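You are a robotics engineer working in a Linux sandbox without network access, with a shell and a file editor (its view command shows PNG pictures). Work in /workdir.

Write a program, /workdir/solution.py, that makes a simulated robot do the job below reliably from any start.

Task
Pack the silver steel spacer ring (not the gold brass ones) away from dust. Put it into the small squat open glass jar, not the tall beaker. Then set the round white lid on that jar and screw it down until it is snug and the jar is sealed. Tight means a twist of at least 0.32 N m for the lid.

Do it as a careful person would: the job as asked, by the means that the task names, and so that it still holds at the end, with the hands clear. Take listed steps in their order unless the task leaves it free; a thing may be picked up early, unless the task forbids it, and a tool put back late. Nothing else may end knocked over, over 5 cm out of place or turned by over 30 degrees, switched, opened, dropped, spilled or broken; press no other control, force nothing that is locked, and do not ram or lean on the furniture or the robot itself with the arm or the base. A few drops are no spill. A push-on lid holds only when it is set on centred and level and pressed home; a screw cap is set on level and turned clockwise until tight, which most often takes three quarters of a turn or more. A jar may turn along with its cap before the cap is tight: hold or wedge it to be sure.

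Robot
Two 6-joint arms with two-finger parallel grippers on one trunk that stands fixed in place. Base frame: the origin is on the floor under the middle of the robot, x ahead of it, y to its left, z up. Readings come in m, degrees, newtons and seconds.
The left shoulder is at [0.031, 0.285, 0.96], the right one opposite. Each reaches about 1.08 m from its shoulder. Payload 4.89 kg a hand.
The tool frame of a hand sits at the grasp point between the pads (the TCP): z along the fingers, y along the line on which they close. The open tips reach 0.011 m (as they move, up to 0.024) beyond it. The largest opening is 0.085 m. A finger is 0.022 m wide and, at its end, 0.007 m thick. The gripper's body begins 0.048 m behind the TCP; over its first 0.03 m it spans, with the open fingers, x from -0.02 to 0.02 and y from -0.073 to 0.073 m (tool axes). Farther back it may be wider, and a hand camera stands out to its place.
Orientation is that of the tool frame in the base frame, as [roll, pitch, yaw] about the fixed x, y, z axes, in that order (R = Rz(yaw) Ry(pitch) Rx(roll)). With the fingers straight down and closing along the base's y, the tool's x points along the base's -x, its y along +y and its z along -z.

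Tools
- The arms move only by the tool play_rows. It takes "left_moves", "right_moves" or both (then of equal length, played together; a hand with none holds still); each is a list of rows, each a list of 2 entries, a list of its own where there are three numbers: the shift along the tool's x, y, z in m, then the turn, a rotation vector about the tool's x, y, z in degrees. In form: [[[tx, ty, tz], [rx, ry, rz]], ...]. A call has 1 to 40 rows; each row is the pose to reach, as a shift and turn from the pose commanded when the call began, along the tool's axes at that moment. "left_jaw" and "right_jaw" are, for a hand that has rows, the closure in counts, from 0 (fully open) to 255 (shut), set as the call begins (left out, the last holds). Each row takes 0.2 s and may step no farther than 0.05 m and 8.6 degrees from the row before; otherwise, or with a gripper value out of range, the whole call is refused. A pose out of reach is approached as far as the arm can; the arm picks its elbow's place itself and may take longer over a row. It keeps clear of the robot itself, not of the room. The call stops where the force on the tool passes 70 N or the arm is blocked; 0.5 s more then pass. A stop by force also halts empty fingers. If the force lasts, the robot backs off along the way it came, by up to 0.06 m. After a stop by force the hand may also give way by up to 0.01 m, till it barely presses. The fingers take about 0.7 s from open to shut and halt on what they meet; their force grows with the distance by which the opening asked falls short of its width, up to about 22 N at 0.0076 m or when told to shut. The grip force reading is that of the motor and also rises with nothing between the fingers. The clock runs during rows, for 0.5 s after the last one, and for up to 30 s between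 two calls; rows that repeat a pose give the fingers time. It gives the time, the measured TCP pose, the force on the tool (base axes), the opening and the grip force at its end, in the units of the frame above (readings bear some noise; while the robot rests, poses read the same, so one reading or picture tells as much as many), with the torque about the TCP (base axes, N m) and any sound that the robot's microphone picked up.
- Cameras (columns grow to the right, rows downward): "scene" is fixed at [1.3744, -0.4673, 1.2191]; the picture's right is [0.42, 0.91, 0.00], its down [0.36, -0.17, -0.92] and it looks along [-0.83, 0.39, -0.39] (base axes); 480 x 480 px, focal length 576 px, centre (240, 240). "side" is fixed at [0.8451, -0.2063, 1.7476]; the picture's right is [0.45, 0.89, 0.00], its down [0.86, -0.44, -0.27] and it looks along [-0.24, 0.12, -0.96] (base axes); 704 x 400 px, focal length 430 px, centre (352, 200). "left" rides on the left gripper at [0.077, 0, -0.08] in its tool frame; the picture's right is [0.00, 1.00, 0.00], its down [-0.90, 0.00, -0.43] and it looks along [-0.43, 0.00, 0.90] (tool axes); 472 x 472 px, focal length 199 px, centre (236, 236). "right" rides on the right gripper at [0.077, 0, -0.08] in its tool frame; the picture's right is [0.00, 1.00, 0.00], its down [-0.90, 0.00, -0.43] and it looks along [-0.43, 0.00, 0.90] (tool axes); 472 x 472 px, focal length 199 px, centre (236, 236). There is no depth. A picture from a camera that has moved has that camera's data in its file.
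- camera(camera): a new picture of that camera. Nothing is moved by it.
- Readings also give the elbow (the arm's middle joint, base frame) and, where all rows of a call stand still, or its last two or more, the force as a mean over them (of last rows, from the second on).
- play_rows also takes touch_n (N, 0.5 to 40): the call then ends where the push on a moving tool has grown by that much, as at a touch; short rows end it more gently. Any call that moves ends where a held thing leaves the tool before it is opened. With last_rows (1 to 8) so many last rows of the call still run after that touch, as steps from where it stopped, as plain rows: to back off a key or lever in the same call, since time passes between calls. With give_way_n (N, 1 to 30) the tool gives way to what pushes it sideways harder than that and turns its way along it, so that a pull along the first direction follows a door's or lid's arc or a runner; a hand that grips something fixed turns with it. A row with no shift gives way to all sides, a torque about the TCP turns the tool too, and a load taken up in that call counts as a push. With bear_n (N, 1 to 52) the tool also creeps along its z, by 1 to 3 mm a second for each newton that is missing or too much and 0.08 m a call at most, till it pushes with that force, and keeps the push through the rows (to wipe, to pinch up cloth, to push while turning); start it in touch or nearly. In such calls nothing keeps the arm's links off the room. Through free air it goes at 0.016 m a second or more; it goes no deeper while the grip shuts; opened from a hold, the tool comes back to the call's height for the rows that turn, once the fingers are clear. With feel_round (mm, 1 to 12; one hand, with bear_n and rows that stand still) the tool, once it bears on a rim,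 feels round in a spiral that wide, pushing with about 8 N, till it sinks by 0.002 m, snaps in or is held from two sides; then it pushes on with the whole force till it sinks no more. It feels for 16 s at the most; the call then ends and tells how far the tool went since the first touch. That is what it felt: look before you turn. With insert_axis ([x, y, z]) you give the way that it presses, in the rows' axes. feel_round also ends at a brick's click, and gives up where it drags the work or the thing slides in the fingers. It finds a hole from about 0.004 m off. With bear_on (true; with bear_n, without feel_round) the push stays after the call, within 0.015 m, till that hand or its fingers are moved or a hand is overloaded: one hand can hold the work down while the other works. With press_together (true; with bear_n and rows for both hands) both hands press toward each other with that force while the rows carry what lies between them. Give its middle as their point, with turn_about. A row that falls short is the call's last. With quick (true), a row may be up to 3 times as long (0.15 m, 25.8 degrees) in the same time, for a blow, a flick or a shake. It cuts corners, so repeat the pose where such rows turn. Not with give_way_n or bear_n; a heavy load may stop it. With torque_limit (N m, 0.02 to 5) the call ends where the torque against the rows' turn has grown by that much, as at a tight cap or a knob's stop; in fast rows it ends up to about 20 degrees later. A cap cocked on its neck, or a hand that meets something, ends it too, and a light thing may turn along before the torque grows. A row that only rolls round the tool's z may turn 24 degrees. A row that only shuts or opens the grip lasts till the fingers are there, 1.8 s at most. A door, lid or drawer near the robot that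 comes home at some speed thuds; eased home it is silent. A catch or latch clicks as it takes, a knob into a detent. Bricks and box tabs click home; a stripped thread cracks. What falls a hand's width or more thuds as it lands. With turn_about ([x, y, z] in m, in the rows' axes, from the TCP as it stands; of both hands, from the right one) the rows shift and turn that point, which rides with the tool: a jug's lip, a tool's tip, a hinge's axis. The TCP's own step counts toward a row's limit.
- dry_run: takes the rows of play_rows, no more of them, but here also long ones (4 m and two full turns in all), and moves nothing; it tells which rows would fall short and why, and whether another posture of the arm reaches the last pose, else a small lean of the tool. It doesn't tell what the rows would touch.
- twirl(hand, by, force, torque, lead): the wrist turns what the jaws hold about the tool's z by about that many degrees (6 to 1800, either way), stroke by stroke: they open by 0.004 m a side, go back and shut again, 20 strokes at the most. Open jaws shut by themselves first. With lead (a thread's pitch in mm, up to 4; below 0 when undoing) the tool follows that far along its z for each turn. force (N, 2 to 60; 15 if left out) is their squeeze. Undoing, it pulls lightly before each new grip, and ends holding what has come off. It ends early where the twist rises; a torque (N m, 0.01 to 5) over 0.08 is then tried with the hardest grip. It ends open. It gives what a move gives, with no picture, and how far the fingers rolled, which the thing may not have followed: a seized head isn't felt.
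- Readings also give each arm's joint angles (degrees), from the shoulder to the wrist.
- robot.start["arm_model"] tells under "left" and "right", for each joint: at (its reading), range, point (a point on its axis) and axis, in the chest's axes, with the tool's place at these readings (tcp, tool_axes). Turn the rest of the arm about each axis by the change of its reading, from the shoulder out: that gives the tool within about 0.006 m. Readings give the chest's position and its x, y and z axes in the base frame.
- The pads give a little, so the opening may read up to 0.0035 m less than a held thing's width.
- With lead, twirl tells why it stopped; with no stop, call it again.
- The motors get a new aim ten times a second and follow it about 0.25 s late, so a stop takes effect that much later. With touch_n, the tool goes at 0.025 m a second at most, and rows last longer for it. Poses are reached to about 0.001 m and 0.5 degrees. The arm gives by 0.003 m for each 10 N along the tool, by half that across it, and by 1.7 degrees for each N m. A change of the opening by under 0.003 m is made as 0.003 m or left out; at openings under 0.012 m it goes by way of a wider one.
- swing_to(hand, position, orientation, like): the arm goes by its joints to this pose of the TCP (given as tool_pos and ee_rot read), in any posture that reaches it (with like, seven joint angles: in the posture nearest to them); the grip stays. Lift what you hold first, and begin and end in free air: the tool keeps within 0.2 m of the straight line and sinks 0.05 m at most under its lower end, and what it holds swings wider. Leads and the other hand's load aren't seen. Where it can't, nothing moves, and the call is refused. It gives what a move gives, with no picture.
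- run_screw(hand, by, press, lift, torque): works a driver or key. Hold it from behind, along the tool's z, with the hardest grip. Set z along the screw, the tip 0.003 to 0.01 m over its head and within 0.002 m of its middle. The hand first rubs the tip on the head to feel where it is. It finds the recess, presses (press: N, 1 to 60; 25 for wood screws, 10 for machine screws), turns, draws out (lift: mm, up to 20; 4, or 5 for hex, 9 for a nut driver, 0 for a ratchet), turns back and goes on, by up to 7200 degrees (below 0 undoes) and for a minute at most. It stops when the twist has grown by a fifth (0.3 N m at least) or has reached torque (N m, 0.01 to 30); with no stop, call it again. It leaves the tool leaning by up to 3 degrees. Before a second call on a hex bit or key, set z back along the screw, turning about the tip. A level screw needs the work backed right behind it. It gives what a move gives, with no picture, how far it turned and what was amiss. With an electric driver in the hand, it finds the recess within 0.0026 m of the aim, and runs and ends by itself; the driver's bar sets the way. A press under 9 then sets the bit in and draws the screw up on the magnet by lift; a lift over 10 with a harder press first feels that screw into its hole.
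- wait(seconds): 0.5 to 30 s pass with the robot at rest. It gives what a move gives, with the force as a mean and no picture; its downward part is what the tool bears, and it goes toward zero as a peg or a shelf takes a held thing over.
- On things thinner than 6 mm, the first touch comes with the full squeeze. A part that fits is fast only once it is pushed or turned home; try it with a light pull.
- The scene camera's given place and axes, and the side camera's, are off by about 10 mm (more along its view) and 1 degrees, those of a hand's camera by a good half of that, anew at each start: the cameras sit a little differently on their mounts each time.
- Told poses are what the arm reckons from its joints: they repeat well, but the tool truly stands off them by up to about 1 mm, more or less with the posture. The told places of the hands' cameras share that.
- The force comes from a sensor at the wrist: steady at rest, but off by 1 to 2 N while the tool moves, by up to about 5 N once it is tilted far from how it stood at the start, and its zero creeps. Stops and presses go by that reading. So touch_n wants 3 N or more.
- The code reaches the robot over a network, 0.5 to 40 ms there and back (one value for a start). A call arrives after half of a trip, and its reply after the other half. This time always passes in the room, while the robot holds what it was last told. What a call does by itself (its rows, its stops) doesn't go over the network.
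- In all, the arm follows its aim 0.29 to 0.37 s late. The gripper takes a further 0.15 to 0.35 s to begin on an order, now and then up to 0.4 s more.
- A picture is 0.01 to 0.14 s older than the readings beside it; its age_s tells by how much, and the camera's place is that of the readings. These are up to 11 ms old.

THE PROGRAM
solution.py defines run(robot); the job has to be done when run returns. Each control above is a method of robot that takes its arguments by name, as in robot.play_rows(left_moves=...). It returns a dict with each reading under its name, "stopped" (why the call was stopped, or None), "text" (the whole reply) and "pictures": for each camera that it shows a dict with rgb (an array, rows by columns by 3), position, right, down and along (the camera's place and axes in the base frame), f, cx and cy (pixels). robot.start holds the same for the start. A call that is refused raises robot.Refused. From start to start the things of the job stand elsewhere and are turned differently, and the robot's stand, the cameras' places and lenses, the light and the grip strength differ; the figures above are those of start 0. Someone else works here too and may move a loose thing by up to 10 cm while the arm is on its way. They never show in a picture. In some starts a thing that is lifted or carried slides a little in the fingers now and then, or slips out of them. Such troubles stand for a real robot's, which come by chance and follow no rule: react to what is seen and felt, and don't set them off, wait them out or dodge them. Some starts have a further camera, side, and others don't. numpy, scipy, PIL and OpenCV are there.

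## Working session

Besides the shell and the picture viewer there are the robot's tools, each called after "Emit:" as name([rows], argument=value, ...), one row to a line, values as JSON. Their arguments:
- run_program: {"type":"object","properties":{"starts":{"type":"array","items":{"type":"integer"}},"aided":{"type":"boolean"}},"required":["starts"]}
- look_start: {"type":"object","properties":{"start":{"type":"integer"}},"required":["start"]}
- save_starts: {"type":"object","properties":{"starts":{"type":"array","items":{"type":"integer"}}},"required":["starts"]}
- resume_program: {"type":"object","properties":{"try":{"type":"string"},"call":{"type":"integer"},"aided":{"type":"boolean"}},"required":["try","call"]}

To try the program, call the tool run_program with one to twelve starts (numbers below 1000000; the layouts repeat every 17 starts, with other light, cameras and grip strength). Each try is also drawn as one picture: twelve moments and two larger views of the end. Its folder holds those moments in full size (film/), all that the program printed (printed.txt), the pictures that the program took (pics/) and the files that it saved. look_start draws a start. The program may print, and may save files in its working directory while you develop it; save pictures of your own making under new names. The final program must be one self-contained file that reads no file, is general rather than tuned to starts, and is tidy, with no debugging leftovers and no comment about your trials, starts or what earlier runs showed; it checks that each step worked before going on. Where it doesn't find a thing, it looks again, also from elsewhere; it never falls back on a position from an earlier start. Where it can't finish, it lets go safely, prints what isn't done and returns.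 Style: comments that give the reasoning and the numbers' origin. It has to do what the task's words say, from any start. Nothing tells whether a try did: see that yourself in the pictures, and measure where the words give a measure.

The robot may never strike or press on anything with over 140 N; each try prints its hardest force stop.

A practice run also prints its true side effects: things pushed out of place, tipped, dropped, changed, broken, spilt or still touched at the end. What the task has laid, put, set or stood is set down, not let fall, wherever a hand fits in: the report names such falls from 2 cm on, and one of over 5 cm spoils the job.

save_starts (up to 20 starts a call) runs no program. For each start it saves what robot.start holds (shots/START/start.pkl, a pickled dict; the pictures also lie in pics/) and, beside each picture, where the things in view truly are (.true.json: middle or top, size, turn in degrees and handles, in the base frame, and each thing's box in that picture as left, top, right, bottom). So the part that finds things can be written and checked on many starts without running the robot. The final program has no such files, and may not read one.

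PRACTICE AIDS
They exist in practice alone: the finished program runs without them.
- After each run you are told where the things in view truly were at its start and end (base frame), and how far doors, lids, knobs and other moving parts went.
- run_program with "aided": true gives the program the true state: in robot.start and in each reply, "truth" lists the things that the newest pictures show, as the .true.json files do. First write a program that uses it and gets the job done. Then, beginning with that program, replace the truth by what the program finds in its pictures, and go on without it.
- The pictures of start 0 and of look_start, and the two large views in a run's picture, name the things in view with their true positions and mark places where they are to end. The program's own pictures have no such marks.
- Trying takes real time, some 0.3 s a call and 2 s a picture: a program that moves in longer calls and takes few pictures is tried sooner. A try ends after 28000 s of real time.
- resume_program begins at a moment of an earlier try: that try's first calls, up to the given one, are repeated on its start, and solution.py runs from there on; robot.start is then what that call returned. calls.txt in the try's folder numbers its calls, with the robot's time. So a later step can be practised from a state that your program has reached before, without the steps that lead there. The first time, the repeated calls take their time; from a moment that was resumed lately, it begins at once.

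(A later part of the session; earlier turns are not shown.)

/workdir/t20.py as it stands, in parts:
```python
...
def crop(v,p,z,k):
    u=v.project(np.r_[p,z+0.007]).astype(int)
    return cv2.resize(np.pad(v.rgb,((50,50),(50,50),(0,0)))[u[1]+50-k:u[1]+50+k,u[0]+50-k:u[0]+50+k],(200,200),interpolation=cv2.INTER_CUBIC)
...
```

View /workdir/runs/042_start141/film.png

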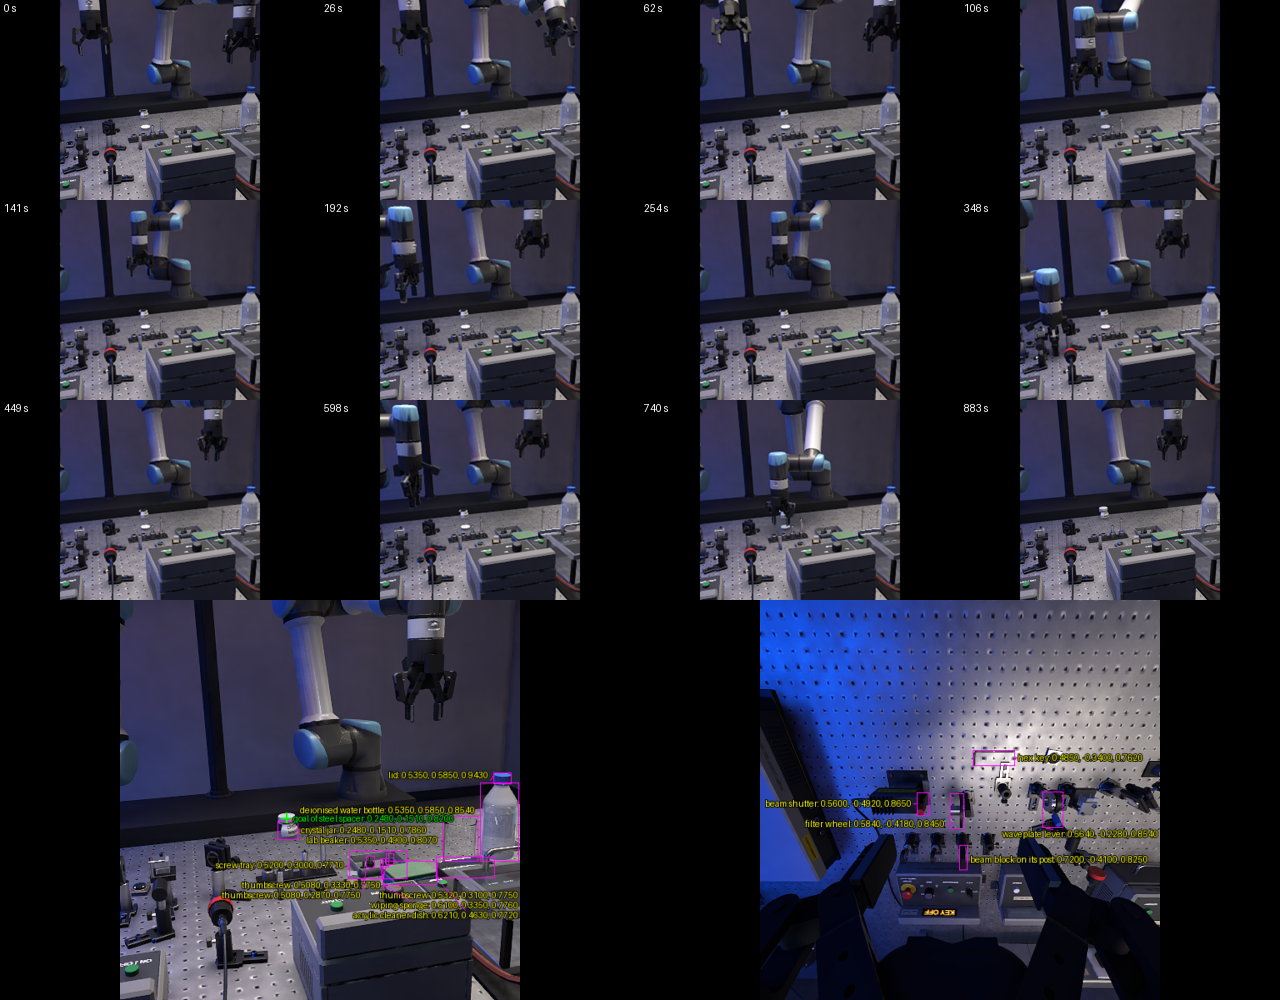

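```bash
cd /workdir && for s in 140 141 150; do echo == $s; ls runs/042_start$s/pics | tail -8; tail -5 runs/042_start$s/calls.txt | cut -c1-200; done
python3 - <<'E'
from PIL import Image, ImageDraw
import glob
W=Image.new('RGB',(1600,1200))
for i,s in enumerate(range(140,152)):
    p=sorted(glob.glob(f'runs/042_start{s}/film/*'))[-1]
    im=Image.open(p).convert('RGB').crop((120,0,520,400))
    ImageDraw.Draw(im).text((4,4),str(s),fill=(255,255,0))
    W.paste(im,((i%4)*400,(i//4)*400))
W.save('/tmp/end042.png')
E
```

```text
== 140
185_right.json
185_right.png
195_right.json
195_right.png
218_right.json
218_right.png
225_left.json
225_left.png
217 460.1 s play_rows
218 461.5 s play_rows
219 463.6 s play_rows
220 470.4 s play_rows
221 474.3 s swing_to
== 141
399_left.json
399_left.png
408_left.json
408_left.png
426_right.json
426_right.png
432_left.json
432_left.png
415 867.5 s play_rows
416 869.5 s play_rows
417 877.9 s play_rows
418 879.3 s play_rows
419 883.2 s swing_to
== 150
225_left.json
225_left.png
227_left.json
227_left.png
229_left.json
229_left.png
236_right.json
236_right.png
261 575.4 s play_rows
262 576.8 s play_rows
263 578.8 s play_rows
264 585.3 s play_rows
265 589.2 s swing_to
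```

View /tmp/end042.png

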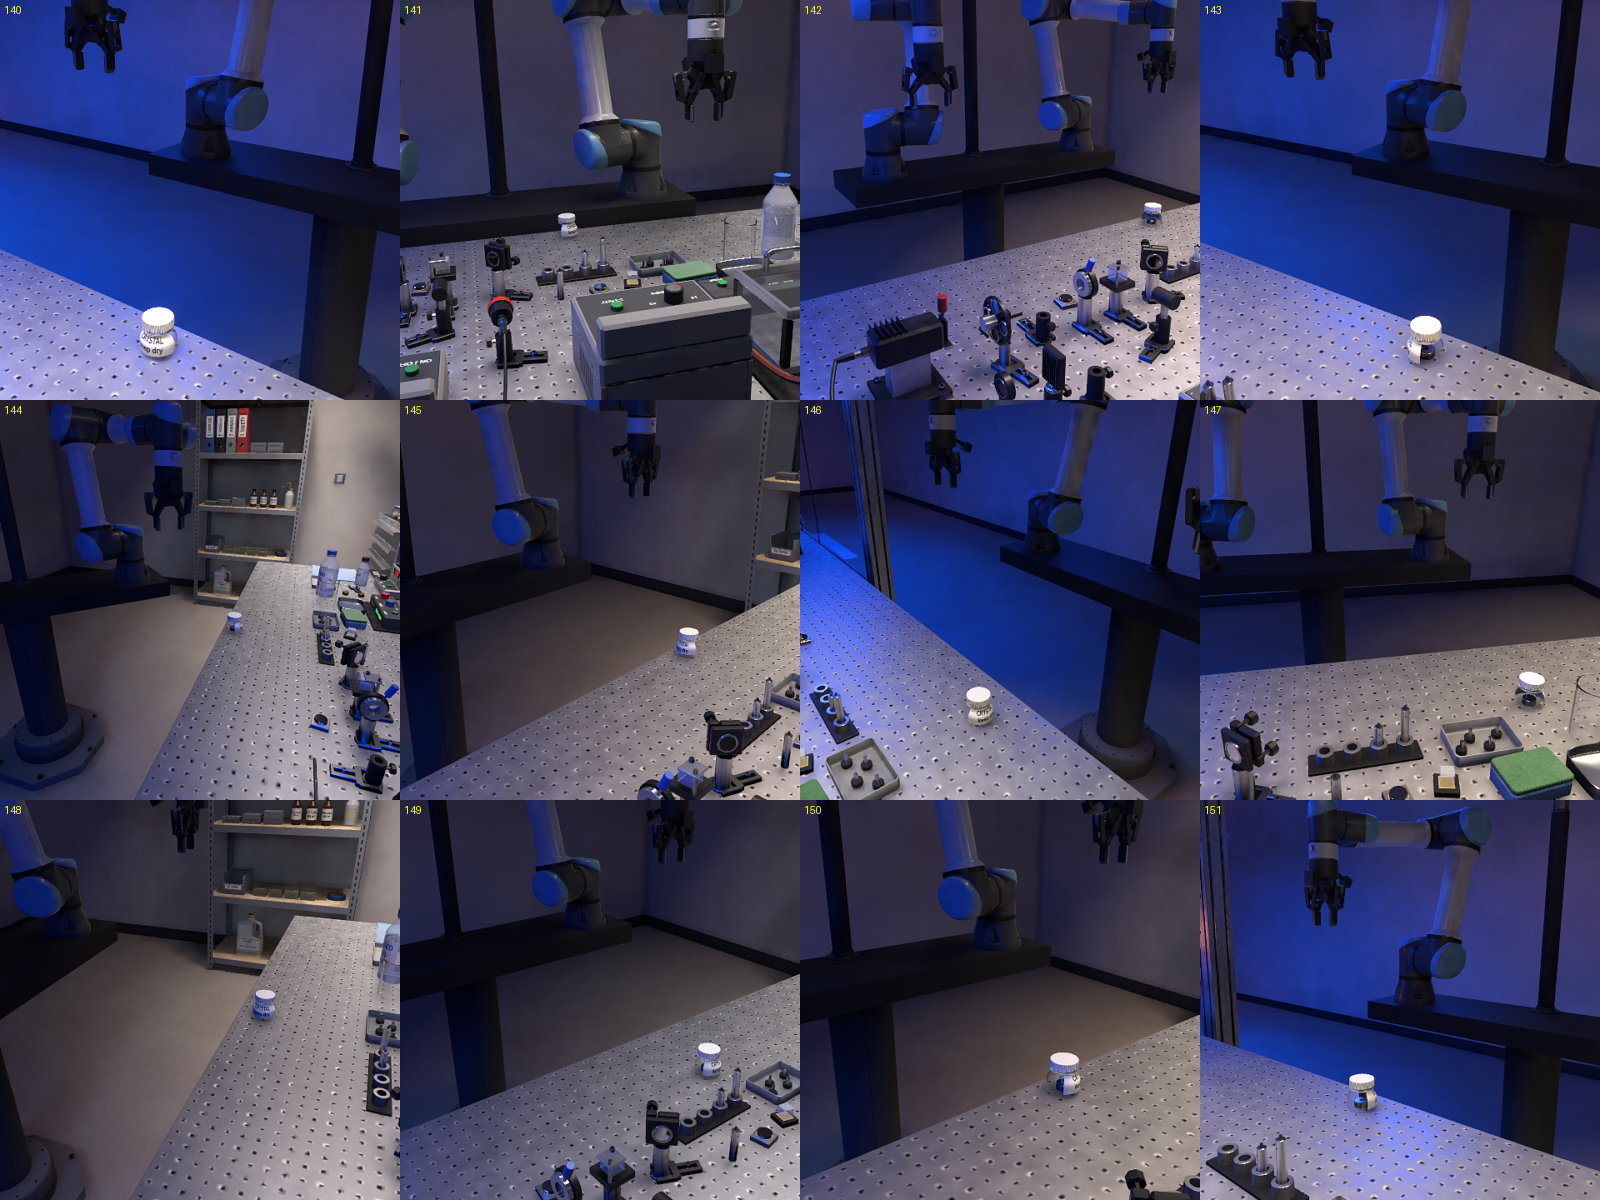

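```bash
cd /workdir && sed -n 1,420p solution.py
```

```text
"""Pack the steel spacer in the small glass jar and screw the lid down.

The hand cameras map the bench and find the three things by their round edges. One hand lowers
the spacer into the jar and sets the lid on. Then one hand holds the jar from the side while the
other turns the lid until its wrist feels the twist that the task asks for, with a margin.

Lengths are in metres and angles in degrees. Heights count from the bench top. A pose is
(x, y, z, yaw, lean_x, lean_y): the tool points straight down, is leant by a level rotation vector
and then turned about the vertical. Such poses can be blended in a straight line.
"""
from collections import namedtuple
from contextlib import suppress
from itertools import chain, groupby, islice, product

import cv2
import numpy as np
from scipy.spatial import cKDTree
from scipy.spatial.distance import cdist
from scipy.spatial.transform import Rotation

# Radii and heights are those of the parts; `grip` is the height down to which the fingertips go.
# The edges are the circles (radius, height) that each part shows from above. `sure` is the edge
# score (0 to 1) that lies between the part and its look-alikes.
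Thing = namedtuple("Thing", "name radius height grip edges sure")
SPACER = Thing("steel spacer", 0.0125, 0.011, 0.003,
               ((0.0035, 0.012), (0.0118, 0.012), (0.013, 0.003)), 0.54)
LID = Thing("lid", 0.022, 0.013, 0.003, ((0.021, 0.013), (0.0225, 0.003)), 0.25)
JAR = Thing("jar", 0.026, 0.053, 0.016,
            ((0.019, 0.040), (0.0215, 0.042), (0.026, 0.026), (0.0185, 0.050), (0.0265, 0.004)), 0.42)
CAPPED = Thing("jar with its lid", 0.026, 0.060, 0.016, ((0.021, 0.059), (0.0225, 0.050)), 0.25)

# After a fall, the spacer may stand on its edge and the lid may lie open side up.
ON_EDGE = Thing("spacer on its edge", 0.0135, 0.025, 0.010, ((0.0125, 0.0125),), 0.35)
UPTURNED = Thing("upturned lid", 0.022, 0.013, 0.003, ((0.0197, 0.013), (0.022, 0.013)), 0.5)
FORMS = (SPACER, ON_EDGE), (LID, UPTURNED), (CAPPED, JAR)

# A thing in a hand: the middle of its foot in the tool frame, the tilt that keeps it level, and
# the opening at which the jaws rest on it.
Load = namedtuple("Load", "thing foot tilt width")

JAR_FLOOR = 0.004      # thickness of the jar's bottom
LID_SEAT = 0.0465      # the lid's lower rim as it rests on the start of the thread
PITCH = 0.004          # the lid sinks by this much in a full turn
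TIGHT = 0.32           # N m, from the task
SNUG = 0.48            # N m aimed for: half as much again covers the sensor's error

LIFT = 0.02            # a carried thing clears the rings and the lid, which are 13 mm high
OPEN = 0.0852          # largest opening of the jaws
CAMERA = np.array([0.077, 0.0, -0.08])     # hand camera in the tool frame
DOWN = np.diag([-1.0, 1.0, -1.0])          # tool axes with the fingers straight down
UP = np.array([0.0, 0.0, 1.0])


class Hitch(Exception):
    """A step did not go as planned; it may work when tried afresh."""


class Stuck(Exception):
    """The job cannot be finished."""


def forms_of(thing):
    return next(forms for forms in FORMS if thing in forms)


def wrap(angle):
    return (angle + 180) % 360 - 180


def heading(vector):
    return np.degrees(np.arctan2(vector[1], vector[0]))


def direction(angle):
    return np.array([np.cos(np.radians(angle)), np.sin(np.radians(angle)), 0.0])


def turn(vector):
    return Rotation.from_rotvec(vector, degrees=True).as_matrix()


def axes(pose):
    return turn(UP * pose[3]) @ turn([pose[4], pose[5], 0]) @ DOWN


def pose_of(position, frame, near_yaw):
    """The pose of a tool frame, with the yaw that lies within half a turn of near_yaw."""
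    back = -frame[:, 2]
    lean = direction(heading(back) + 90) * np.degrees(np.arccos(np.clip(back[2], -1, 1)))
    yaw = near_yaw + wrap(heading(turn(-lean) @ -frame[:, 0]) - near_yaw)
    return np.r_[position, yaw, (turn(-UP * yaw) @ lean)[:2]]


def shifted(pose, shift):
    return np.r_[pose[:3] + shift, pose[3:]]


def above(pose, rise):
    """The pose `rise` higher on its line of approach: plumb for 15 mm, then along the fingers."""
    along = axes(pose)[:, 2]
    slope = along / along[2] if along[2] < -0.6 else UP          # a level hand rises plumb
    return shifted(pose, min(rise, 0.015) * UP + max(rise - 0.015, 0) * slope)


def spun(pose, angle):
    """The pose turned about the tool's own axis."""
    return np.r_[pose[:3], pose[3] + angle, (turn(-UP * angle) @ np.r_[pose[4:], 0])[:2]]


def pitched(pose, angle, point):
    """The pose with its tilt grown by an angle, about a level line through a point."""
    result = np.r_[pose[:5], pose[5] - angle]
    result[:3] = point + axes(result) @ axes(pose).T @ (pose[:3] - point)
    return result


def between(poses, step, angle):
    """Poses along a chain of straight stretches, at most step and angle apart."""
    out = []
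    for a, b in zip(poses, poses[1:]):
        swing = abs(b[3] - a[3]) + np.linalg.norm(b[4:] - a[4:])
        count = int(np.ceil(max(np.linalg.norm(b[:3] - a[:3]) / step, swing / angle, 1e-6)))
        out += list(np.linspace(a, b, count + 1)[1:])
    return out


# ------------------------------------------------------------------------------------ pictures

class Grid:
    """A square raster on a level plane; rows run along x and columns along y."""

    def __init__(self, centre, reach, cell):
        half = int(round(reach / cell))
        self.corner = np.asarray(centre[:2]) - half * cell
        self.cell, self.size = cell, 2 * half + 1

    def place(self, index):
        return self.corner + self.cell * np.asarray(index)

    def index(self, place):
        steps = np.rint((np.asarray(place)[..., :2] - self.corner) / self.cell).astype(int)
        return tuple(np.clip(steps, 0, self.size - 1).T)

    def distance(self, place):
        x, y = (self.corner - place[:2])[:, None] + self.cell * np.arange(self.size)
        return np.hypot(x[:, None], y[None, :])


def band(image, fine, coarse):
    return cv2.GaussianBlur(image, (0, 0), fine) - cv2.GaussianBlur(image, (0, 0), coarse)


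def specks(mask, least):
    """The cells of a mask that lie in patches of fewer than `least` cells."""
    patches = cv2.connectedComponents(mask.astype(np.uint8))[1]
    return (np.bincount(patches.ravel()) < least)[patches] & (patches > 0)


def vertex(before, peak, after):
    """Where a parabola through three evenly spaced values has its top."""
    return 0.5 * (before - after) / min(before - 2 * peak + after, -1e-9)


class View:
    """One picture of a hand camera. `mount` is that camera's shift and turn off its told place."""

    def __init__(self, picture, mount, opening, holding):
        self.mount, self.rgb = mount, picture["rgb"]
        self.told_at = np.array(picture["position"])
        self.told_axes = np.column_stack([picture["right"], picture["down"], picture["along"]])
        self.lens = np.array([[picture["f"], 0, picture["cx"] - 0.5],
                              [0, picture["f"], picture["cy"] - 0.5], [0, 0, 1]])
        # In the logarithm, contrast does not depend on exposure; 12 counts calm the dark grain.
        self.grey = np.log(self.rgb.astype(np.float32).mean(2) + 12)
        self.texture = band(self.grey, 0.7, 2.5)
        # Fingers and what they hold fill the lower half, but for a gap between open fingers.
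        self.mask = np.zeros(self.grey.shape, np.uint8)
        self.mask[3:238 if holding else 256, 3:-3] = 1
        if opening == OPEN:
            cv2.fillPoly(self.mask, [np.array([[182, 255], [290, 255], [316, 388], [156, 388]])], 1)
        self.white = np.percentile(self.grey[self.mask > 0], 90)

    def camera(self):
        return (self.told_at + self.told_axes @ self.mount[:3],
                self.told_axes @ Rotation.from_rotvec(self.mount[3:]).as_matrix())

    def project(self, points):
        at, frame = self.camera()
        rays = (points - at) @ frame @ self.lens.T
        return rays[..., :2] / np.maximum(rays[..., 2:], 1e-6)

    def lift(self, pixels, z):
        """The points at the levels z that show at these pixels."""
        at, frame = self.camera()
        rays = np.c_[pixels, np.ones(len(pixels))] @ np.linalg.inv(self.lens).T @ frame.T
        return at + rays * ((z - at[2]) / np.minimum(rays[:, 2], -1e-6))[:, None]

    def plane(self, z):
        """The homography from (x, y) on the level z to pixels."""
        at, frame = self.camera()
        return self.lens @ frame.T @ np.array([[1, 0, -at[0]], [0, 1, -at[1]], [0, 0, z - at[2]]])

    def flat(self, image, grid, z, method=cv2.INTER_LINEAR):
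        """The image as a plan of the level z."""
        raster = np.array([[0, grid.cell, grid.corner[0]], [grid.cell, 0, grid.corner[1]], [0, 0, 1]])
        return cv2.warpPerspective(image, self.plane(z) @ raster, (grid.size, grid.size),
                                   flags=method | cv2.WARP_INVERSE_MAP, borderMode=cv2.BORDER_REPLICATE)

    def covers(self, grid, z):
        """The cells in view; beyond 58 degrees from the vertical they are too smeared to use."""
        at = self.camera()[0]
        steep = grid.distance(at) < (at[2] - z) * np.tan(np.radians(58))
        return steep & (self.flat(self.mask, grid, z, cv2.INTER_NEAREST) > 0)


def sweep(view, others, low, high):
    """Levels from low to high, and for each how well the other views match every pixel there."""
    eye = view.camera()[0][2]
    # Steps of 0.08 in inverse depth shift the picture by under a pixel on a 5 cm baseline.
    levels = eye - 1 / np.arange(1 / (eye - low), 1 / (eye - high), 0.08)
    own = view.texture[:390]
    size, window = own.shape[::-1], (5, 5)
    power = cv2.blur(own * own, window) + 0.02 ** 2      # contrast under 2 % is grain
    scores = np.zeros((len(levels),) + own.shape, np.float32)
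    for score, z in zip(scores, levels):
        count = np.zeros(own.shape, np.uint8)
        for other in others:
            warp = other.plane(z) @ np.linalg.inv(view.plane(z))
            seen = cv2.warpPerspective(other.mask, warp, size, flags=cv2.WARP_INVERSE_MAP)
            theirs = cv2.warpPerspective(other.texture, warp, size,
                                         flags=cv2.WARP_INVERSE_MAP | cv2.INTER_LINEAR)
            score += seen * 2 * cv2.blur(own * theirs, window) / (power + cv2.blur(theirs * theirs, window))
            count += seen
        score *= view.mask[:390] / np.maximum(count, 2).astype(np.float32)
    return levels, scores


def tie_points(first, second, z, reach):
    """Pixel pairs at which two views show the same patch of bench, up to `reach` cells apart."""
    grid = Grid((first.told_at + second.told_at) / 2, 0.55, 0.002)
    a, b = (band(view.flat(view.grey, grid, z), 0.8, 3) for view in (first, second))
    half = 13                                            # a patch spans two of the bench's holes
    shared = (first.covers(grid, z) & second.covers(grid, z)).astype(np.uint8)
    shared = cv2.erode(shared, np.ones((2 * half + 5,) * 2), borderValue=0)
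    wide, ties = half + reach, []
    for i, j in np.argwhere(shared[wide:-wide:22, wide:-wide:22]) * 22 + wide:
        fit = cv2.matchTemplate(b[i - wide:i + wide + 1, j - wide:j + wide + 1],
                                a[i - half:i + half + 1, j - half:j + half + 1], cv2.TM_CCOEFF_NORMED)
        u, v = np.unravel_index(fit.argmax(), fit.shape)
        if fit[u, v] > 0.7 and 0 < u < 2 * reach and 0 < v < 2 * reach:
            shift = np.array([u + vertex(*fit[u - 1:u + 2, v]), v + vertex(*fit[u, v - 1:v + 2])]) - reach
            ties.append([*first.project(np.r_[grid.place((i, j)), z]),
                         *second.project(np.r_[grid.place(shift + (i, j)), z])])
    return first, second, np.array(ties).reshape(-1, 4)


def edge_maps(views, grid, z):
    """Edge direction, edge density, brightness and number of views on the level z.

    The direction is a complex number of twice its angle, so that light-to-dark and dark-to-light
    add up. Only edges that truly lie on this level fall on the same cells in all views.
    """
    edges, density, light, count = 0, 0, 0, 0
    for view in views:
        plan = cv2.GaussianBlur(view.flat(view.grey, grid, z), (0, 0), max(0.8, 0.0008 / grid.cell))
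        seen = view.covers(grid, z)
        slope = (cv2.Sobel(plan, -1, 0, 1) + 1j * cv2.Sobel(plan, -1, 1, 0)) / (8000 * grid.cell)
        edge = seen * slope ** 2 / (abs(slope) ** 2 + 0.015 ** 2)     # 1.5 % a mm is a faint edge
        edges, density = edges + edge, density + abs(edge)
        light, count = light + seen * (plan - view.white), count + seen
    shared = np.maximum(count, 1).astype(np.float32)
    # Glare wipes an edge out in some views, so blank views weigh less than those that show it.
    return edges / (0.6 * density + 0.4 * shared), density / shared, light / shared, count


def likeness(thing, views, grid, z):
    """For each cell, how much the views look like this thing standing there on the level z."""
    maps = [edge_maps(views, grid, z + height) for _, height in thing.edges]
    half = int(0.03 / grid.cell)
    offset = np.add.outer(np.arange(-half, half + 1), 1j * np.arange(-half, half + 1))
    distance = abs(offset) * grid.cell

    def mean(image, weights):
        return cv2.filter2D(np.float32(image), -1, weights / abs(weights).sum())

    rings = []
    for (radius, _), (edges, *_) in zip(thing.edges, maps):
        ring = np.maximum(0, 1 - abs(distance - radius) / grid.cell)
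        rings.append(sum(cv2.filter2D(part(edges).copy(), -1, part(ring * np.exp(2j * np.angle(offset))) / ring.sum())
                         for part in (np.real, np.imag)))
    _, busy, light, count = maps[0]
    if thing in (JAR, UPTURNED):
        score = np.mean(rings, 0)
    elif thing is SPACER:       # both the bore and the outline must be there
        score = np.sqrt(np.maximum(rings[0], 0) * np.maximum(rings[1] + rings[2], 0) / 2)
    elif thing is ON_EDGE:      # its round side mirrors the room: a lone dark block on the bench
        around = (distance > 0.02) & (distance < 0.03)
        dark = np.clip((mean(light, around) - light - 0.1) / 0.3, 0, 1)
        score = mean(dark, np.maximum(0, 0.016 - distance)) - mean(dark, around)
    else:                       # the lid's disc is blank
        disc = distance < 0.017
        score = (2 * rings[0] + rings[1]) / 3 - mean(busy, disc)
        if len(views) > 1:      # out of the hand's shadow, it is at least 70 % as light as the bench
            score += np.minimum(0, mean(light, disc) + 0.35)
    return score * (count >= min(3, len(views)))


def is_golden(views, place, z):
    """Whether a ring's top is redder than blue by a quarter, also against the bench round it."""
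    grid = Grid(place, 0.03, 0.001)
    radius, tints = grid.distance(place), [0.0]
    top, bench = (radius > 0.0045) & (radius < 0.0105), radius > 0.02
    for view in views:
        if view.covers(grid, z + SPACER.height)[top].all():
            plan = view.flat(view.rgb, grid, z + SPACER.height) + 8.0
            warmth = np.log(plan[..., 0] / plan[..., 2])
            tints.append(warmth[top].mean() - max(0, np.median(warmth[bench])))
    return np.percentile(tints, 75) > 0.25


def is_hollow(views, place, z):
    """Whether a lid's far side is darker than its near side, as where the inner wall shows.

    The wall is a third darker than the disc; on the closed side the two are alike to 1 %.
    """
    grid = Grid(place, 0.025, 0.001)
    offsets = grid.place(np.moveaxis(np.indices((grid.size,) * 2), 0, -1)) - place
    rim, shades = abs(grid.distance(place) - 0.017) < 0.002, []
    for view in views:
        if view.covers(grid, z + LID.height)[rim].all():
            far = offsets @ direction(heading(place - view.camera()[0][:2]))[:2]
            plan = view.flat(view.grey, grid, z + LID.height)
            shades.append(plan[rim & (far < -0.012)].mean() - plan[rim & (far > 0.012)].mean())
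    return len(shades) > 0 and np.mean(shades) > 0.12


def sightings(thing, views, z, centre, reach, cell, plausible=None):
    """Up to four (score, place) for a thing within reach of a centre, the best first."""
    grid = Grid(centre, reach + 0.03, cell)
    score = likeness(thing, views, grid, z)
    left, found = np.where(grid.distance(centre) <= reach, score, 0), []
    while len(found) < 4 and left.max() > 0.4 * thing.sure:
        i, j = np.unravel_index(left.argmax(), left.shape)
        fine = np.clip([vertex(*score[i - 1:i + 2, j]), vertex(*score[i, j - 1:j + 2])], -0.5, 0.5)
        place = grid.place(fine + (i, j))
        left[grid.distance(place) < 0.03] = 0
        if plausible and not plausible(thing, place):
            continue
        if thing in forms_of(SPACER):
            genuine = not is_golden(views, place, z)
        else:                   # a single steep view does not show the inner wall
            genuine = thing is JAR or len(views) == 1 or is_hollow(views, place, z) == (thing is UPTURNED)
        if genuine:
            found.append((float(score[i, j]), place))
    return found


# --------------------------------------------------------------------------------------- bench

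class Bench:
    """What is known of the workplace: its level, its extent and what stands on it."""

    TALL = 0.21        # the close scans measure no higher; what reaches this may go on upward

    def __init__(self):
        self.mounts = {"left": np.zeros(6), "right": np.zeros(6)}
        self.z = None
        self.prior = None                          # expected level and its uncertainty
        self.felt = False
        self.ties, self.views = [], []
        self.points = None                         # the surface points of the newest scan
        self.grid = Grid((0.3, 0.0), 1.5, 0.004)
        self.bare = np.zeros((self.grid.size,) * 2, bool)
        self.was_bare = self.bare.copy()           # free cells when something was about to be lifted
        self.heights = np.zeros(self.bare.shape, np.float32)
        self.inland = np.zeros_like(self.heights)
        self.places = {}                           # where the things of the job stand
        self.bumps = []                            # points where a hand met what the map lacks
        self.tried = np.empty((0, 2))              # places at which the spacer on its edge was tried for
        self.tree = None

    def guess_level(self, view, others):
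        """Take the level on which most pixels of some parallel views agree as the bench top."""
        eye = view.camera()[0][2]
        levels, scores = sweep(view, others, eye - 0.75, eye - 0.2)
        best = scores.argmax(0)[scores.max(0) > 0.7]
        votes = np.bincount(best, minlength=len(levels))
        if votes.max() > 1500:                     # about a hand's area of bench
            self.z = levels[best[abs(best - votes.argmax()) <= 1]].mean()
            self.prior = self.z, 0.02

    def felt_at(self, z):
        """A fingertip has touched the bench: that settles its level better than pictures do."""
        self.prior, self.felt = (z, 0.0002), True
        self.adjust(self.ties, (0.003, 0.001, 0.0007))

    def calibrate(self, views):
        """Fit the camera mounts and the level so that the bench looks the same from all views.

        The holes repeat every 25 mm, so neighbouring views, which differ least, go first.
        """
        near = [tie_points(a, b, self.z, 6) for a, b in zip(views, views[1:])]
        if sum(len(pixels) for _, _, pixels in near) < 30:
            return False
        self.adjust(self.ties + near, (0.008, 0.004, 0.002, 0.001, 0.001))
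        pairs = list(zip(views, views[1:])) + list(zip(views, views[3:]))
        for view in views[::3] if self.views else ():
            pairs.append((view, min(self.views, key=lambda old: np.linalg.norm(old.told_at - view.told_at))))
        self.ties += [tie_points(a, b, self.z, 4) for a, b in pairs]
        self.adjust(self.ties, (0.003, 0.002, 0.001, 0.0007, 0.0007))
        self.views += views
        return True

    def adjust(self, ties, tolerances):
        """Gauss-Newton steps; ties that miss by more than the step's tolerance count less."""
        def misses(values):
            self.mounts["left"][:], self.mounts["right"][:], self.z = values[:6], values[6:12], values[12]
            return np.concatenate([(a.lift(pixels[:, :2], self.z) - b.lift(pixels[:, 2:], self.z))[:, :2]
                                   for a, b, pixels in ties])
```

```bash
cd /workdir && sed -n 421,820p solution.py
```

```text
        values = np.r_[self.mounts["left"], self.mounts["right"], self.z]
        expected = np.r_[np.zeros(12), self.prior[0]]
        spread = np.r_[np.tile([0.005] * 3 + [0.009] * 3, 2), self.prior[1]]    # 5 mm, half a degree
        for tolerance in tolerances:
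            miss = misses(values)
            weight = 500 / (1 + (miss ** 2).sum(1, keepdims=True) / tolerance ** 2)
            slopes = [((misses(values + step) - miss) * weight).ravel() / 1e-5 for step in 1e-5 * np.eye(13)]
            values = values + np.linalg.lstsq(
                np.r_[np.transpose(slopes), np.diag(1 / spread)],
                np.r_[-(miss * weight).ravel(), (expected - values) / spread], rcond=None)[0]
        misses(values)
        self.tree = None

    def surface(self, views):
        """Points on the things in a run of views, kept where more views confirm than refute them."""
        depths = []
        for k, view in enumerate(views):
            others = views[max(0, k - 2):k] + views[k + 1:k + 3]
            levels, scores = sweep(view, others, self.z, view.camera()[0][2] - 0.09)
            best = scores.max(0)
            raised = best - scores[0] > 0.15
            # The contrast of the bench's edge spills over the dark floor beside it by 7 pixels.
            light = (view.grey > cv2.dilate(view.grey, np.ones((15, 15))) - 0.5)[:390]
            depth = np.where(raised, levels[scores.argmax(0)], self.z)
            depths.append((np.where(best > 0.5, depth, np.nan), raised | light))
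        kept = []
        for view, (depth, usable) in zip(views, depths):
            pixels = np.argwhere(np.isfinite(depth) & usable)
            points = view.lift(pixels[:, ::-1], depth[tuple(pixels.T)])
            points = points[np.linalg.norm(points - view.told_at, axis=1) < 0.75]
            agree, refute = np.zeros((2, len(points)))
            for other, (theirs, _) in zip(views, depths):
                if other is not view:
                    u, v = np.clip(np.rint(other.project(points)), 0, np.array(theirs.shape[::-1]) - 1).astype(int).T
                    agree += abs(theirs[v, u] - points[:, 2]) < 0.009      # one step of the sweep
                    refute += theirs[v, u] < points[:, 2] - 0.009
            kept.append(points[(agree >= 2) & (agree > refute)])
        return np.concatenate(kept)

    def chart(self, views, centre, robot):
        """Enter a scan in the map. `robot` holds the arms' spheres, which are no obstacles."""
        points = self.surface(views)
        apart, nearest = cKDTree(robot[:, :3]).query(points)
        # The long straight edges of the robot's stand also match at levels nearer to the camera.
        own_stand = (points[:, 0] < 0.17 + 0.4 * (points[:, 2] - self.z)) & (abs(points[:, 1]) < 0.6)
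        self.points = points = points[(apart > robot[nearest, 3] + 0.04) & ~own_stand]
        raised = points[:, 2] > self.z + 0.004
        bare, heights = np.zeros_like(self.bare), np.zeros_like(self.heights)
        bare[self.grid.index(points[~raised])] = True
        np.maximum.at(heights, self.grid.index(points[raised]), points[raised, 2] - self.z)
        # One hole taken for another leaves a speck: low at the scan's rim, or high in the air.
        solid = cv2.morphologyEx((heights > 0).astype(np.uint8), cv2.MORPH_OPEN, np.ones((3, 3)))
        heights[(heights < 0.02) & (solid == 0)] = 0
        for level, least in ((self.TALL, 16), (0.14, 16), (0.0, 6)):
            speck = specks(heights > level, least)
            heights[speck] = cv2.medianBlur(np.where(speck, 0, heights), 5)[speck]
        bare &= ~specks(cv2.dilate(bare.astype(np.uint8), np.ones((3, 3))), 200)
        # Low things may have been moved since; under tall ones, bench may show beneath an overhang.
        self.heights[bare & (self.heights < 0.07) | (self.grid.distance(centre) < 0.1)] = 0
        self.heights = np.maximum(self.heights, heights)
        self.bare |= bare
        self.outline()
        for thing, place in list(self.places.items()):
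            self.put(thing, place)
        self.tree = None

    def plausible(self, thing, place):
        """Whether the map agrees that a thing stands at a place."""
        cells = self.grid.distance(place) < thing.radius
        # The post holders are rings like the spacer, but more than twice as tall.
        if np.median(self.heights[cells]) > thing.height + 0.011:
            return False
        # The jar's wall is as dark as the spacer's side, and so is bench hidden behind a mount.
        if thing is ON_EDGE and (np.linalg.norm(place - self.places.get(JAR, place)) < 0.036
                                 or np.percentile(self.heights[cells], 80) < 0.018):
            return False
        # A dark block that twice could not be grasped is something else.
        if thing is ON_EDGE and (np.linalg.norm(self.tried - place, axis=1) < 0.015).sum() > 1:
            return False
        # What has tumbled lies where nothing lay before.
        return thing not in (ON_EDGE, UPTURNED) or self.was_bare[cells].mean() > 0.6

    def filling(self, jar):
        """By how many points of the newest scan the jar's contents outnumber its bare floor.

        Floor or spacer, flat or on its edge, each give several hundred points.
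        """
        heights = self.points[np.linalg.norm(self.points[:, :2] - jar, axis=1) < 0.014, 2] - self.z
        return ((heights > 0.01) & (heights < 0.035)).sum() - (heights < JAR_FLOOR).sum()

    def put(self, thing, place):
        """Note where a thing stands; from then on its true shape counts, not the rough map."""
        covered = self.grid.distance(place) < thing.radius + 0.007
        self.heights[covered & (self.heights < thing.height + 0.02)] = 0
        self.bare |= covered & (self.grid.distance(place) < thing.radius)
        self.places[thing] = place
        self.tree = None

    def note_touch(self, spheres):
        """The hand, filled by these spheres, has met what the map lacks: a thin part that stands
        out from the nearest mapped thing, or else something low under either fingertip."""
        gaps, bottoms = self.gaps(spheres), spheres[:, 2] - spheres[:, 3]
        met = (gaps < min(gaps.min() + 0.002, 0.015))
        if not met.any() or bottoms.min() < self.z + 0.025:
            met |= bottoms < bottoms.min() + 0.006
        self.bumps += [[(x, y, level) for level in np.arange(z, self.z - 0.006, -0.006)] for x, y, z, _ in spheres[met]]
        self.tree = None

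    def clear_bumps(self):
        self.bumps, self.tree = [], None

    def outline(self):
        """Work out each cell's distance from the bench's edge, below zero outside it.

        The bench is the largest patch of the map once gaps of up to 4 cm are bridged. Blur and
        rounding make it two cells too wide.
        """
        top = cv2.morphologyEx((self.bare | (self.heights > 0)).astype(np.uint8), cv2.MORPH_CLOSE,
                               cv2.getStructuringElement(cv2.MORPH_ELLIPSE, (11, 11)))
        patches = cv2.connectedComponents(top)[1]
        top = patches == 1 + np.bincount(patches.ravel(), minlength=2)[1:].argmax()
        inside, outside = (cv2.distanceTransform(part.astype(np.uint8), cv2.DIST_L2, 5) for part in (top, ~top))
        self.inland = (inside - outside - 2) * self.grid.cell
        # The straight edge matches itself at any level; the smallest real thing covers 30 cells.
        self.heights[~top | specks(self.heights > 0, 25) & (self.inland < 0.015)] = 0

    def obstacles(self):
        """Points on all that is mapped, taken as solid down to the bench, and on the robot's stand."""
        heights = np.where(self.heights > self.TALL, 0.8, self.heights)
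        around = cv2.erode(heights, np.ones((3, 3)))
        cells = np.argwhere(heights > 0)
        points = [np.c_[self.grid.place(cells), self.z + heights[heights > 0]]]
        for height in np.r_[0.003:self.TALL:0.006, self.TALL:0.8:0.03]:
            wall = np.argwhere((heights > height) & (around < height))
            points.append(np.c_[self.grid.place(wall), np.full(len(wall), self.z + height)])
        # The front edge of the crossbar that carries the arms, and the mast between them.
        points.append([(0.15, y, 0.8) for y in np.arange(-0.55, 0.55, 0.01)])
        points.append([(0.06, 0.0, z) for z in np.arange(0.8, 1.6, 0.01)])
        return np.concatenate(points + self.bumps)

    def gaps(self, spheres, without=None):
        """The gaps, up to 8 cm, between spheres (x, y, z, radius) and anything but the bench top."""
        if self.tree is None:
            self.tree = cKDTree(self.obstacles())
        # The map is a cell too fat, and mounts are slimmer at the foot than they look from above.
        slim = np.where(spheres[:, 2] < self.z + 0.03, 0.003, 0)
        gaps = [self.tree.query(spheres[:, :3], distance_upper_bound=0.15)[0] + slim]
        for thing, place in self.places.items():
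            if thing is not without:
                aside = np.linalg.norm(spheres[:, :2] - place, axis=1) - thing.radius
                gaps.append(np.hypot(np.maximum(aside, 0), np.maximum(spheres[:, 2] - self.z - thing.height, 0)))
        return np.minimum(0.08, np.min(gaps, 0) - spheres[:, 3])


# ---------------------------------------------------------------------------------------- arms

def fingertip(opening):
    """How far the tips reach beyond the TCP: the fingers swing forward as they close."""
    return np.interp(opening, (0.0, 0.032, 0.045, 0.052, 0.065, OPEN),
                     (0.0238, 0.0234, 0.0217, 0.0205, 0.0174, 0.0107))


def hand_spheres(opening):
    """Spheres (x, y, z, radius) in the tool frame that fill the gripper and its camera."""
    pad, tip = opening / 2, fingertip(opening)
    finger = [(x, pad + 0.0035, tip - back, 0.004) for x in (-0.007, 0, 0.007) for back in (0.004, 0.011, 0.018)]
    finger += [(x, pad + out, tip - back, radius) for x in (-0.005, 0.005) for out, back, radius in
               ((0.007, 0.027, 0.007), (0.013, 0.039, 0.010), (0.019, 0.052, 0.012))]
    finger += [(0, pad / 2 + 0.032, -0.06, 0.017), (0, pad / 4 + 0.042, -0.085, 0.017), (0, 0.015, -0.068, 0.02)]
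    finger += [(-0.04, 0.007, z, 0.014) for z in (-0.093, -0.105)]                     # connector box
    finger += [(x, 0.011, z, 0.016) for x, z in ((0.073, -0.095), (0.092, -0.086))]    # camera
    body = [(0.05, 0, -0.11, 0.02), (0, 0, -0.115, 0.038), (0, 0, -0.15, 0.04), (0, 0, -0.19, 0.045)]
    return np.array(finger + [(x, -y, z, radius) for x, y, z, radius in finger] + body)


class Arm:
    """One arm: its kinematics (the link lengths are those of arm_model) and its motions."""

    def __init__(self, robot, name):
        self.robot, self.name = robot, name
        self.side = 1 if name == "right" else -1
        model = robot.start["arm_model"][name]
        self.base = np.array(robot.start["chest position"]) + model["point"][0]
        self.limits = np.delete(model["range"], 2, axis=0)       # the third joint is a dummy
        self.flipped = False           # wrist folded over the top, to hold the tool nearly level
        self.opening = OPEN            # where the jaws came to rest; self.width is the newest reading
        self.shut = False
        self.load = None
        self.pose = np.zeros(6)
        self.read(robot.start)

    def read(self, reply):
        frame = Rotation.from_euler("xyz", reply[self.name + "_ee_rot"], degrees=True).as_matrix()
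        self.pose = pose_of(reply[self.name + "_tool_pos"], frame, self.pose[3])
        self.width = reply[self.name + "_width"]
        self.twist = reply[self.name + "_ft_torque"][2]
        return reply["stopped"]

    def bearing(self, place):
        """The heading from this arm's base to a place."""
        return heading(place[:2] - self.base[:2])

    def span(self, place):
        return np.linalg.norm(place[:2] - self.base[:2])

    def posture(self, pose, flipped):
        """The joint angles for a pose and the corners of the arm's links; None if out of reach."""
        frame, flip = axes(pose), -1 if flipped else 1
        along = frame[:, 2]
        wrist = pose[:3] - 0.242 * along
        if self.span(wrist) < 0.2:
            return None
        swing = self.bearing(wrist) - np.degrees(np.arcsin(self.side * 0.134 / self.span(wrist)))
        ahead, inward = direction(swing), self.side * direction(swing + 90)
        pitch = np.arctan2(-flip * along @ ahead, -flip * along[2])
        link = ahead * np.cos(pitch) - UP * np.sin(pitch)
        knuckle = wrist - 0.1 * link
        out, rise = (knuckle - self.base) @ ahead, knuckle[2] - self.base[2]
        cosine = (out ** 2 + rise ** 2 - 0.425 ** 2 - 0.392 ** 2) / (2 * 0.425 * 0.392)
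        if abs(cosine) > 1:
            return None
        bend = np.arccos(cosine)
        shoulder = np.arctan2(out, rise) - np.arctan2(0.392 * np.sin(bend), 0.425 + 0.392 * cosine)
        roll = np.arctan2(np.cross(link, along) @ frame[:, 0], -link @ frame[:, 0])
        joints = np.r_[self.side * swing, np.degrees([shoulder, bend, shoulder + bend - pitch,
                                                      flip * np.arccos(along @ inward), self.side * roll])]
        joints[3] = (joints[3] + 76) % 360 - 76                  # into the middle of its range
        rolled = self.side * (swing + 180 * flipped - pose[3])   # a yaw may not be wound up a turn
        joints[5] = rolled + wrap(joints[5] - rolled)
        margin = np.array([8, 8, 5 if flipped else 12, 8, 8, 6])  # a straight elbow is imprecise
        if (joints < self.limits[:, 0] + margin).any() or (joints > self.limits[:, 1] - margin).any():
            return None
        elbow = self.base + 0.425 * (ahead * np.sin(shoulder) + UP * np.cos(shoulder))
        return joints, (self.base + 0.138 * inward, elbow + 0.138 * inward, elbow,
                        knuckle - 0.134 * inward, knuckle, wrist)

    def spheres(self, pose, flipped, opening, load=None):
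        """The arm, the hand and its load as spheres in the base frame; None if out of reach."""
        posture = self.posture(pose, flipped)
        if posture is None:
            return None
        corners, frame = posture[1], axes(pose)
        hand = hand_spheres(opening)
        parts = [np.c_[hand[:, :3] @ frame.T + pose[:3], hand[:, 3]]]
        for a, b, count in zip(corners, corners[1:], (6, 2, 7, 3, 3)):
            parts.append(np.c_[np.linspace(a, b, count + 1)[1:], np.full(count, 0.06)])
        if load:
            thing, foot = load[:2]
            parts.append([(*(pose[:3] + frame @ foot + (thing.radius - 0.006) * direction(angle) + height * UP), 0.007)
                          for angle in range(0, 360, 45) for height in np.arange(0.006, thing.height, 0.012)])
        return np.concatenate(parts)

    def now(self):
        """The spheres of the arm as it stands; of the hand alone if a joint is near its limit."""
        spheres = self.spheres(self.pose, self.flipped, self.opening)
        return np.array([[*(self.pose[:3] + 0.12 * UP), 0.15]]) if spheres is None else spheres

    def play(self, rows, **options):
        return self.read(self.robot.play_rows(**{self.name + "_moves": rows}, **options))

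    def move(self, *targets, step=0.04, **options):
        """Go through poses in straight lines. Returns why it stopped early, or None."""
        path = between([self.pose, *targets], step, 8)
        path += [path[-1]] * 2                                   # comes to rest, for sharp pictures
        for first in range(0, len(path), 38):
            start, frame = self.pose[:3], axes(self.pose)
            batch = path[first:first + 38]
            rows = [[list(frame.T @ (pose[:3] - start)),
                     list(Rotation.from_matrix(frame.T @ axes(pose)).as_rotvec(degrees=True))] for pose in batch]
            self.pose = batch[len(batch) // 2]                   # wherever it ends, the yaw is near this
            stopped = self.play(rows, **options)
            if stopped:
                return stopped
        return None

    def go(self, *targets, **options):
        """A move that has to arrive."""
        stopped = self.move(*targets, **options)
        if not stopped and np.linalg.norm(self.pose[:3] - targets[-1][:3]) > 0.002:
            stopped = self.move(targets[-1], **options)          # a long move may not have settled
        if stopped or np.linalg.norm(self.pose[:3] - targets[-1][:3]) > 0.004:
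            raise Hitch(f"the {self.name} arm stopped short ({stopped})")

    def swing(self, pose, flipped):
        """Go to a pose by the joints, which lets the wrist fold the other way."""
        reply = self.robot.swing_to(
            hand=self.name, position=list(pose[:3]), like=list(np.insert(self.posture(pose, flipped)[0], 2, 0)),
            orientation=list(Rotation.from_matrix(axes(pose)).as_euler("xyz", degrees=True)))
        self.pose, self.flipped = pose, reply[self.name + "_joint angles"][5] < 0
        if self.read(reply) or self.flipped != flipped:
            raise Hitch(f"the {self.name} wrist did not fold over")

    def jaws(self, opening):
        self.play([[[0, 0, 0], [0, 0, 0]]], **{self.name + "_jaw": int(round(255 * (1 - opening / OPEN)))})
        self.opening, self.shut = opening or self.width, opening == 0

    def grips(self, thing):
        """Whether the jaws rest on something as wide as this thing; the pads give by up to 3.5 mm."""
        least = SPACER.height if thing is ON_EDGE else 2 * thing.radius
        return least - 0.0045 < self.width < 2 * thing.radius + 0.002

    def take_up(self, thing, foot):
        """Note that the jaws hold a thing whose foot is at this point; they have centred it."""
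        self.load = Load(thing, axes(self.pose).T @ (foot - self.pose[:3]) * (1, 0, 1), -self.pose[5], self.width)

    def has_load(self):
        """Whether the jaws still rest where they took the load, or on the spacer in another way."""
        return abs(self.width - self.load.width) < 0.003 or self.load.thing is ON_EDGE and self.grips(ON_EDGE)

    def foot(self):
        return self.pose[:3] + axes(self.pose) @ self.load.foot

    def feel_down(self, pose, slack):
        """Sink onto a pose until something is touched, or slack beyond it.

        Returns how far above the pose the touch came, or None. The last stretch goes at 5 mm a
        second, so that the arm's lag adds only a few newtons to the 4 N that count as a touch.
        """
        near = shifted(pose, (slack + 0.002) * UP)
        stopped = self.pose[2] > near[2] and self.move(near, step=0.004, touch_n=5)
        # Lag and the arm's give make a touch tell some 3 mm of commanded way after it happens.
        stopped = stopped or self.move(shifted(pose, -(slack + 0.003) * UP), step=0.001, touch_n=4)
        return self.pose[2] - pose[2] if stopped else None


# ------------------------------------------------------------------------------ moving, looking

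def apart(first, second):
    """The least gap between two sets of spheres."""
    return (cdist(first[:, :3], second[:, :3]) - first[:, 3:] - second[:, 3]).min()


class Workplace:
    """Both arms at the bench: clear ways through the room, and the search for the things."""

    def __init__(self, robot):
        self.robot = robot
        self.arms = Arm(robot, "left"), Arm(robot, "right")
        self.bench = Bench()
        self.wanted = [SPACER, ON_EDGE, LID, UPTURNED, JAR]      # what to watch for in every scan
        self.hints = []                            # (promise, thing, place) not yet seen from close
        self.scanned = []
        self.lost_at = None                        # where the search for a lost thing began
        self.missed_at = None                      # where a last look did not see its thing

    def other(self, arm):
        return self.arms[arm is self.arms[0]]

    def gap(self, arm, pose, opening, flipped=False, load=None, without=None, avoid=None):
        """The room that the arm has in a pose; -1 if it is out of reach or cuts into the bench."""
        bench, spheres = self.bench, arm.spheres(pose, flipped, opening, load)
        if spheres is None:
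            return -1
        # Only the hand that holds the jar may hang below the bench top, and only beyond its edge.
        low = spheres[spheres[:, 2] - spheres[:, 3] < bench.z - 0.002]
        if len(low) and not (flipped and (bench.inland[bench.grid.index(low)] < -low[:, 3] - 0.008).all()):
            return -1
        # The other arm's shoulder circles round its base; the robot keeps 22 cm from that axis.
        aside = np.linalg.norm(spheres[:, :2] - self.other(arm).base[:2], axis=1) - spheres[:, 3]
        room = min(bench.gaps(spheres, without).min(), aside.min() - 0.22)
        return room if avoid is None else min(room, apart(spheres, avoid))

    def drawn_in(self, arm, pose):
        """The pose, moved toward the arm's base as far as it takes to be in reach (15 cm at most)."""
        for _ in range(30):
            if arm.posture(pose, arm.flipped):
                break
            pose = shifted(pose, -0.005 * direction(arm.bearing(pose)))
        return pose

    def follow(self, arm, path):
        """Go along a path. The way is felt where the map leaves under 2 cm of room, and on the way
        down to the jar's level, since someone may have moved the jar under the hand."""
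        def is_tight(stretch):
            before, pose = stretch
            return (pose[2] < min(self.bench.z + 0.09, before[2] - 0.005)
                    or self.gap(arm, pose, arm.opening, arm.flipped) < 0.02)

        way = [arm.pose, *path]
        try:
            for tight, stretches in groupby(zip(way, path), is_tight):
                arm.go(*(pose for _, pose in stretches), **({"step": 0.005, "touch_n": 6} if tight else {}))
        except Hitch:
            if not arm.load or arm.has_load():     # something is in the way: note it and go back
                self.bench.note_touch(arm.now())
                reached = np.argmin([np.linalg.norm((pose - arm.pose) * (1, 1, 1, .002, .002, .002)) for pose in way])
                arm.move(*way[max(reached - 2, 0):max(reached, 1)][::-1], step=0.01)
            raise

    def cross(self, arm, target, least):
        """Go to a pose along a straight track, at the height `least` or, where the map asks for
        it, as much higher as leaves 15 mm to spare (less near an end that has less itself).

        Nothing in the map overhangs, so going straight up or down is as clear as its lower end.
        """
        avoid = self.other(arm).now()

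        def room(pose, z):
            pose = self.drawn_in(arm, np.r_[pose[:2], z, pose[3:]])
            return self.gap(arm, pose, arm.opening, arm.flipped, arm.load, avoid=avoid)
```

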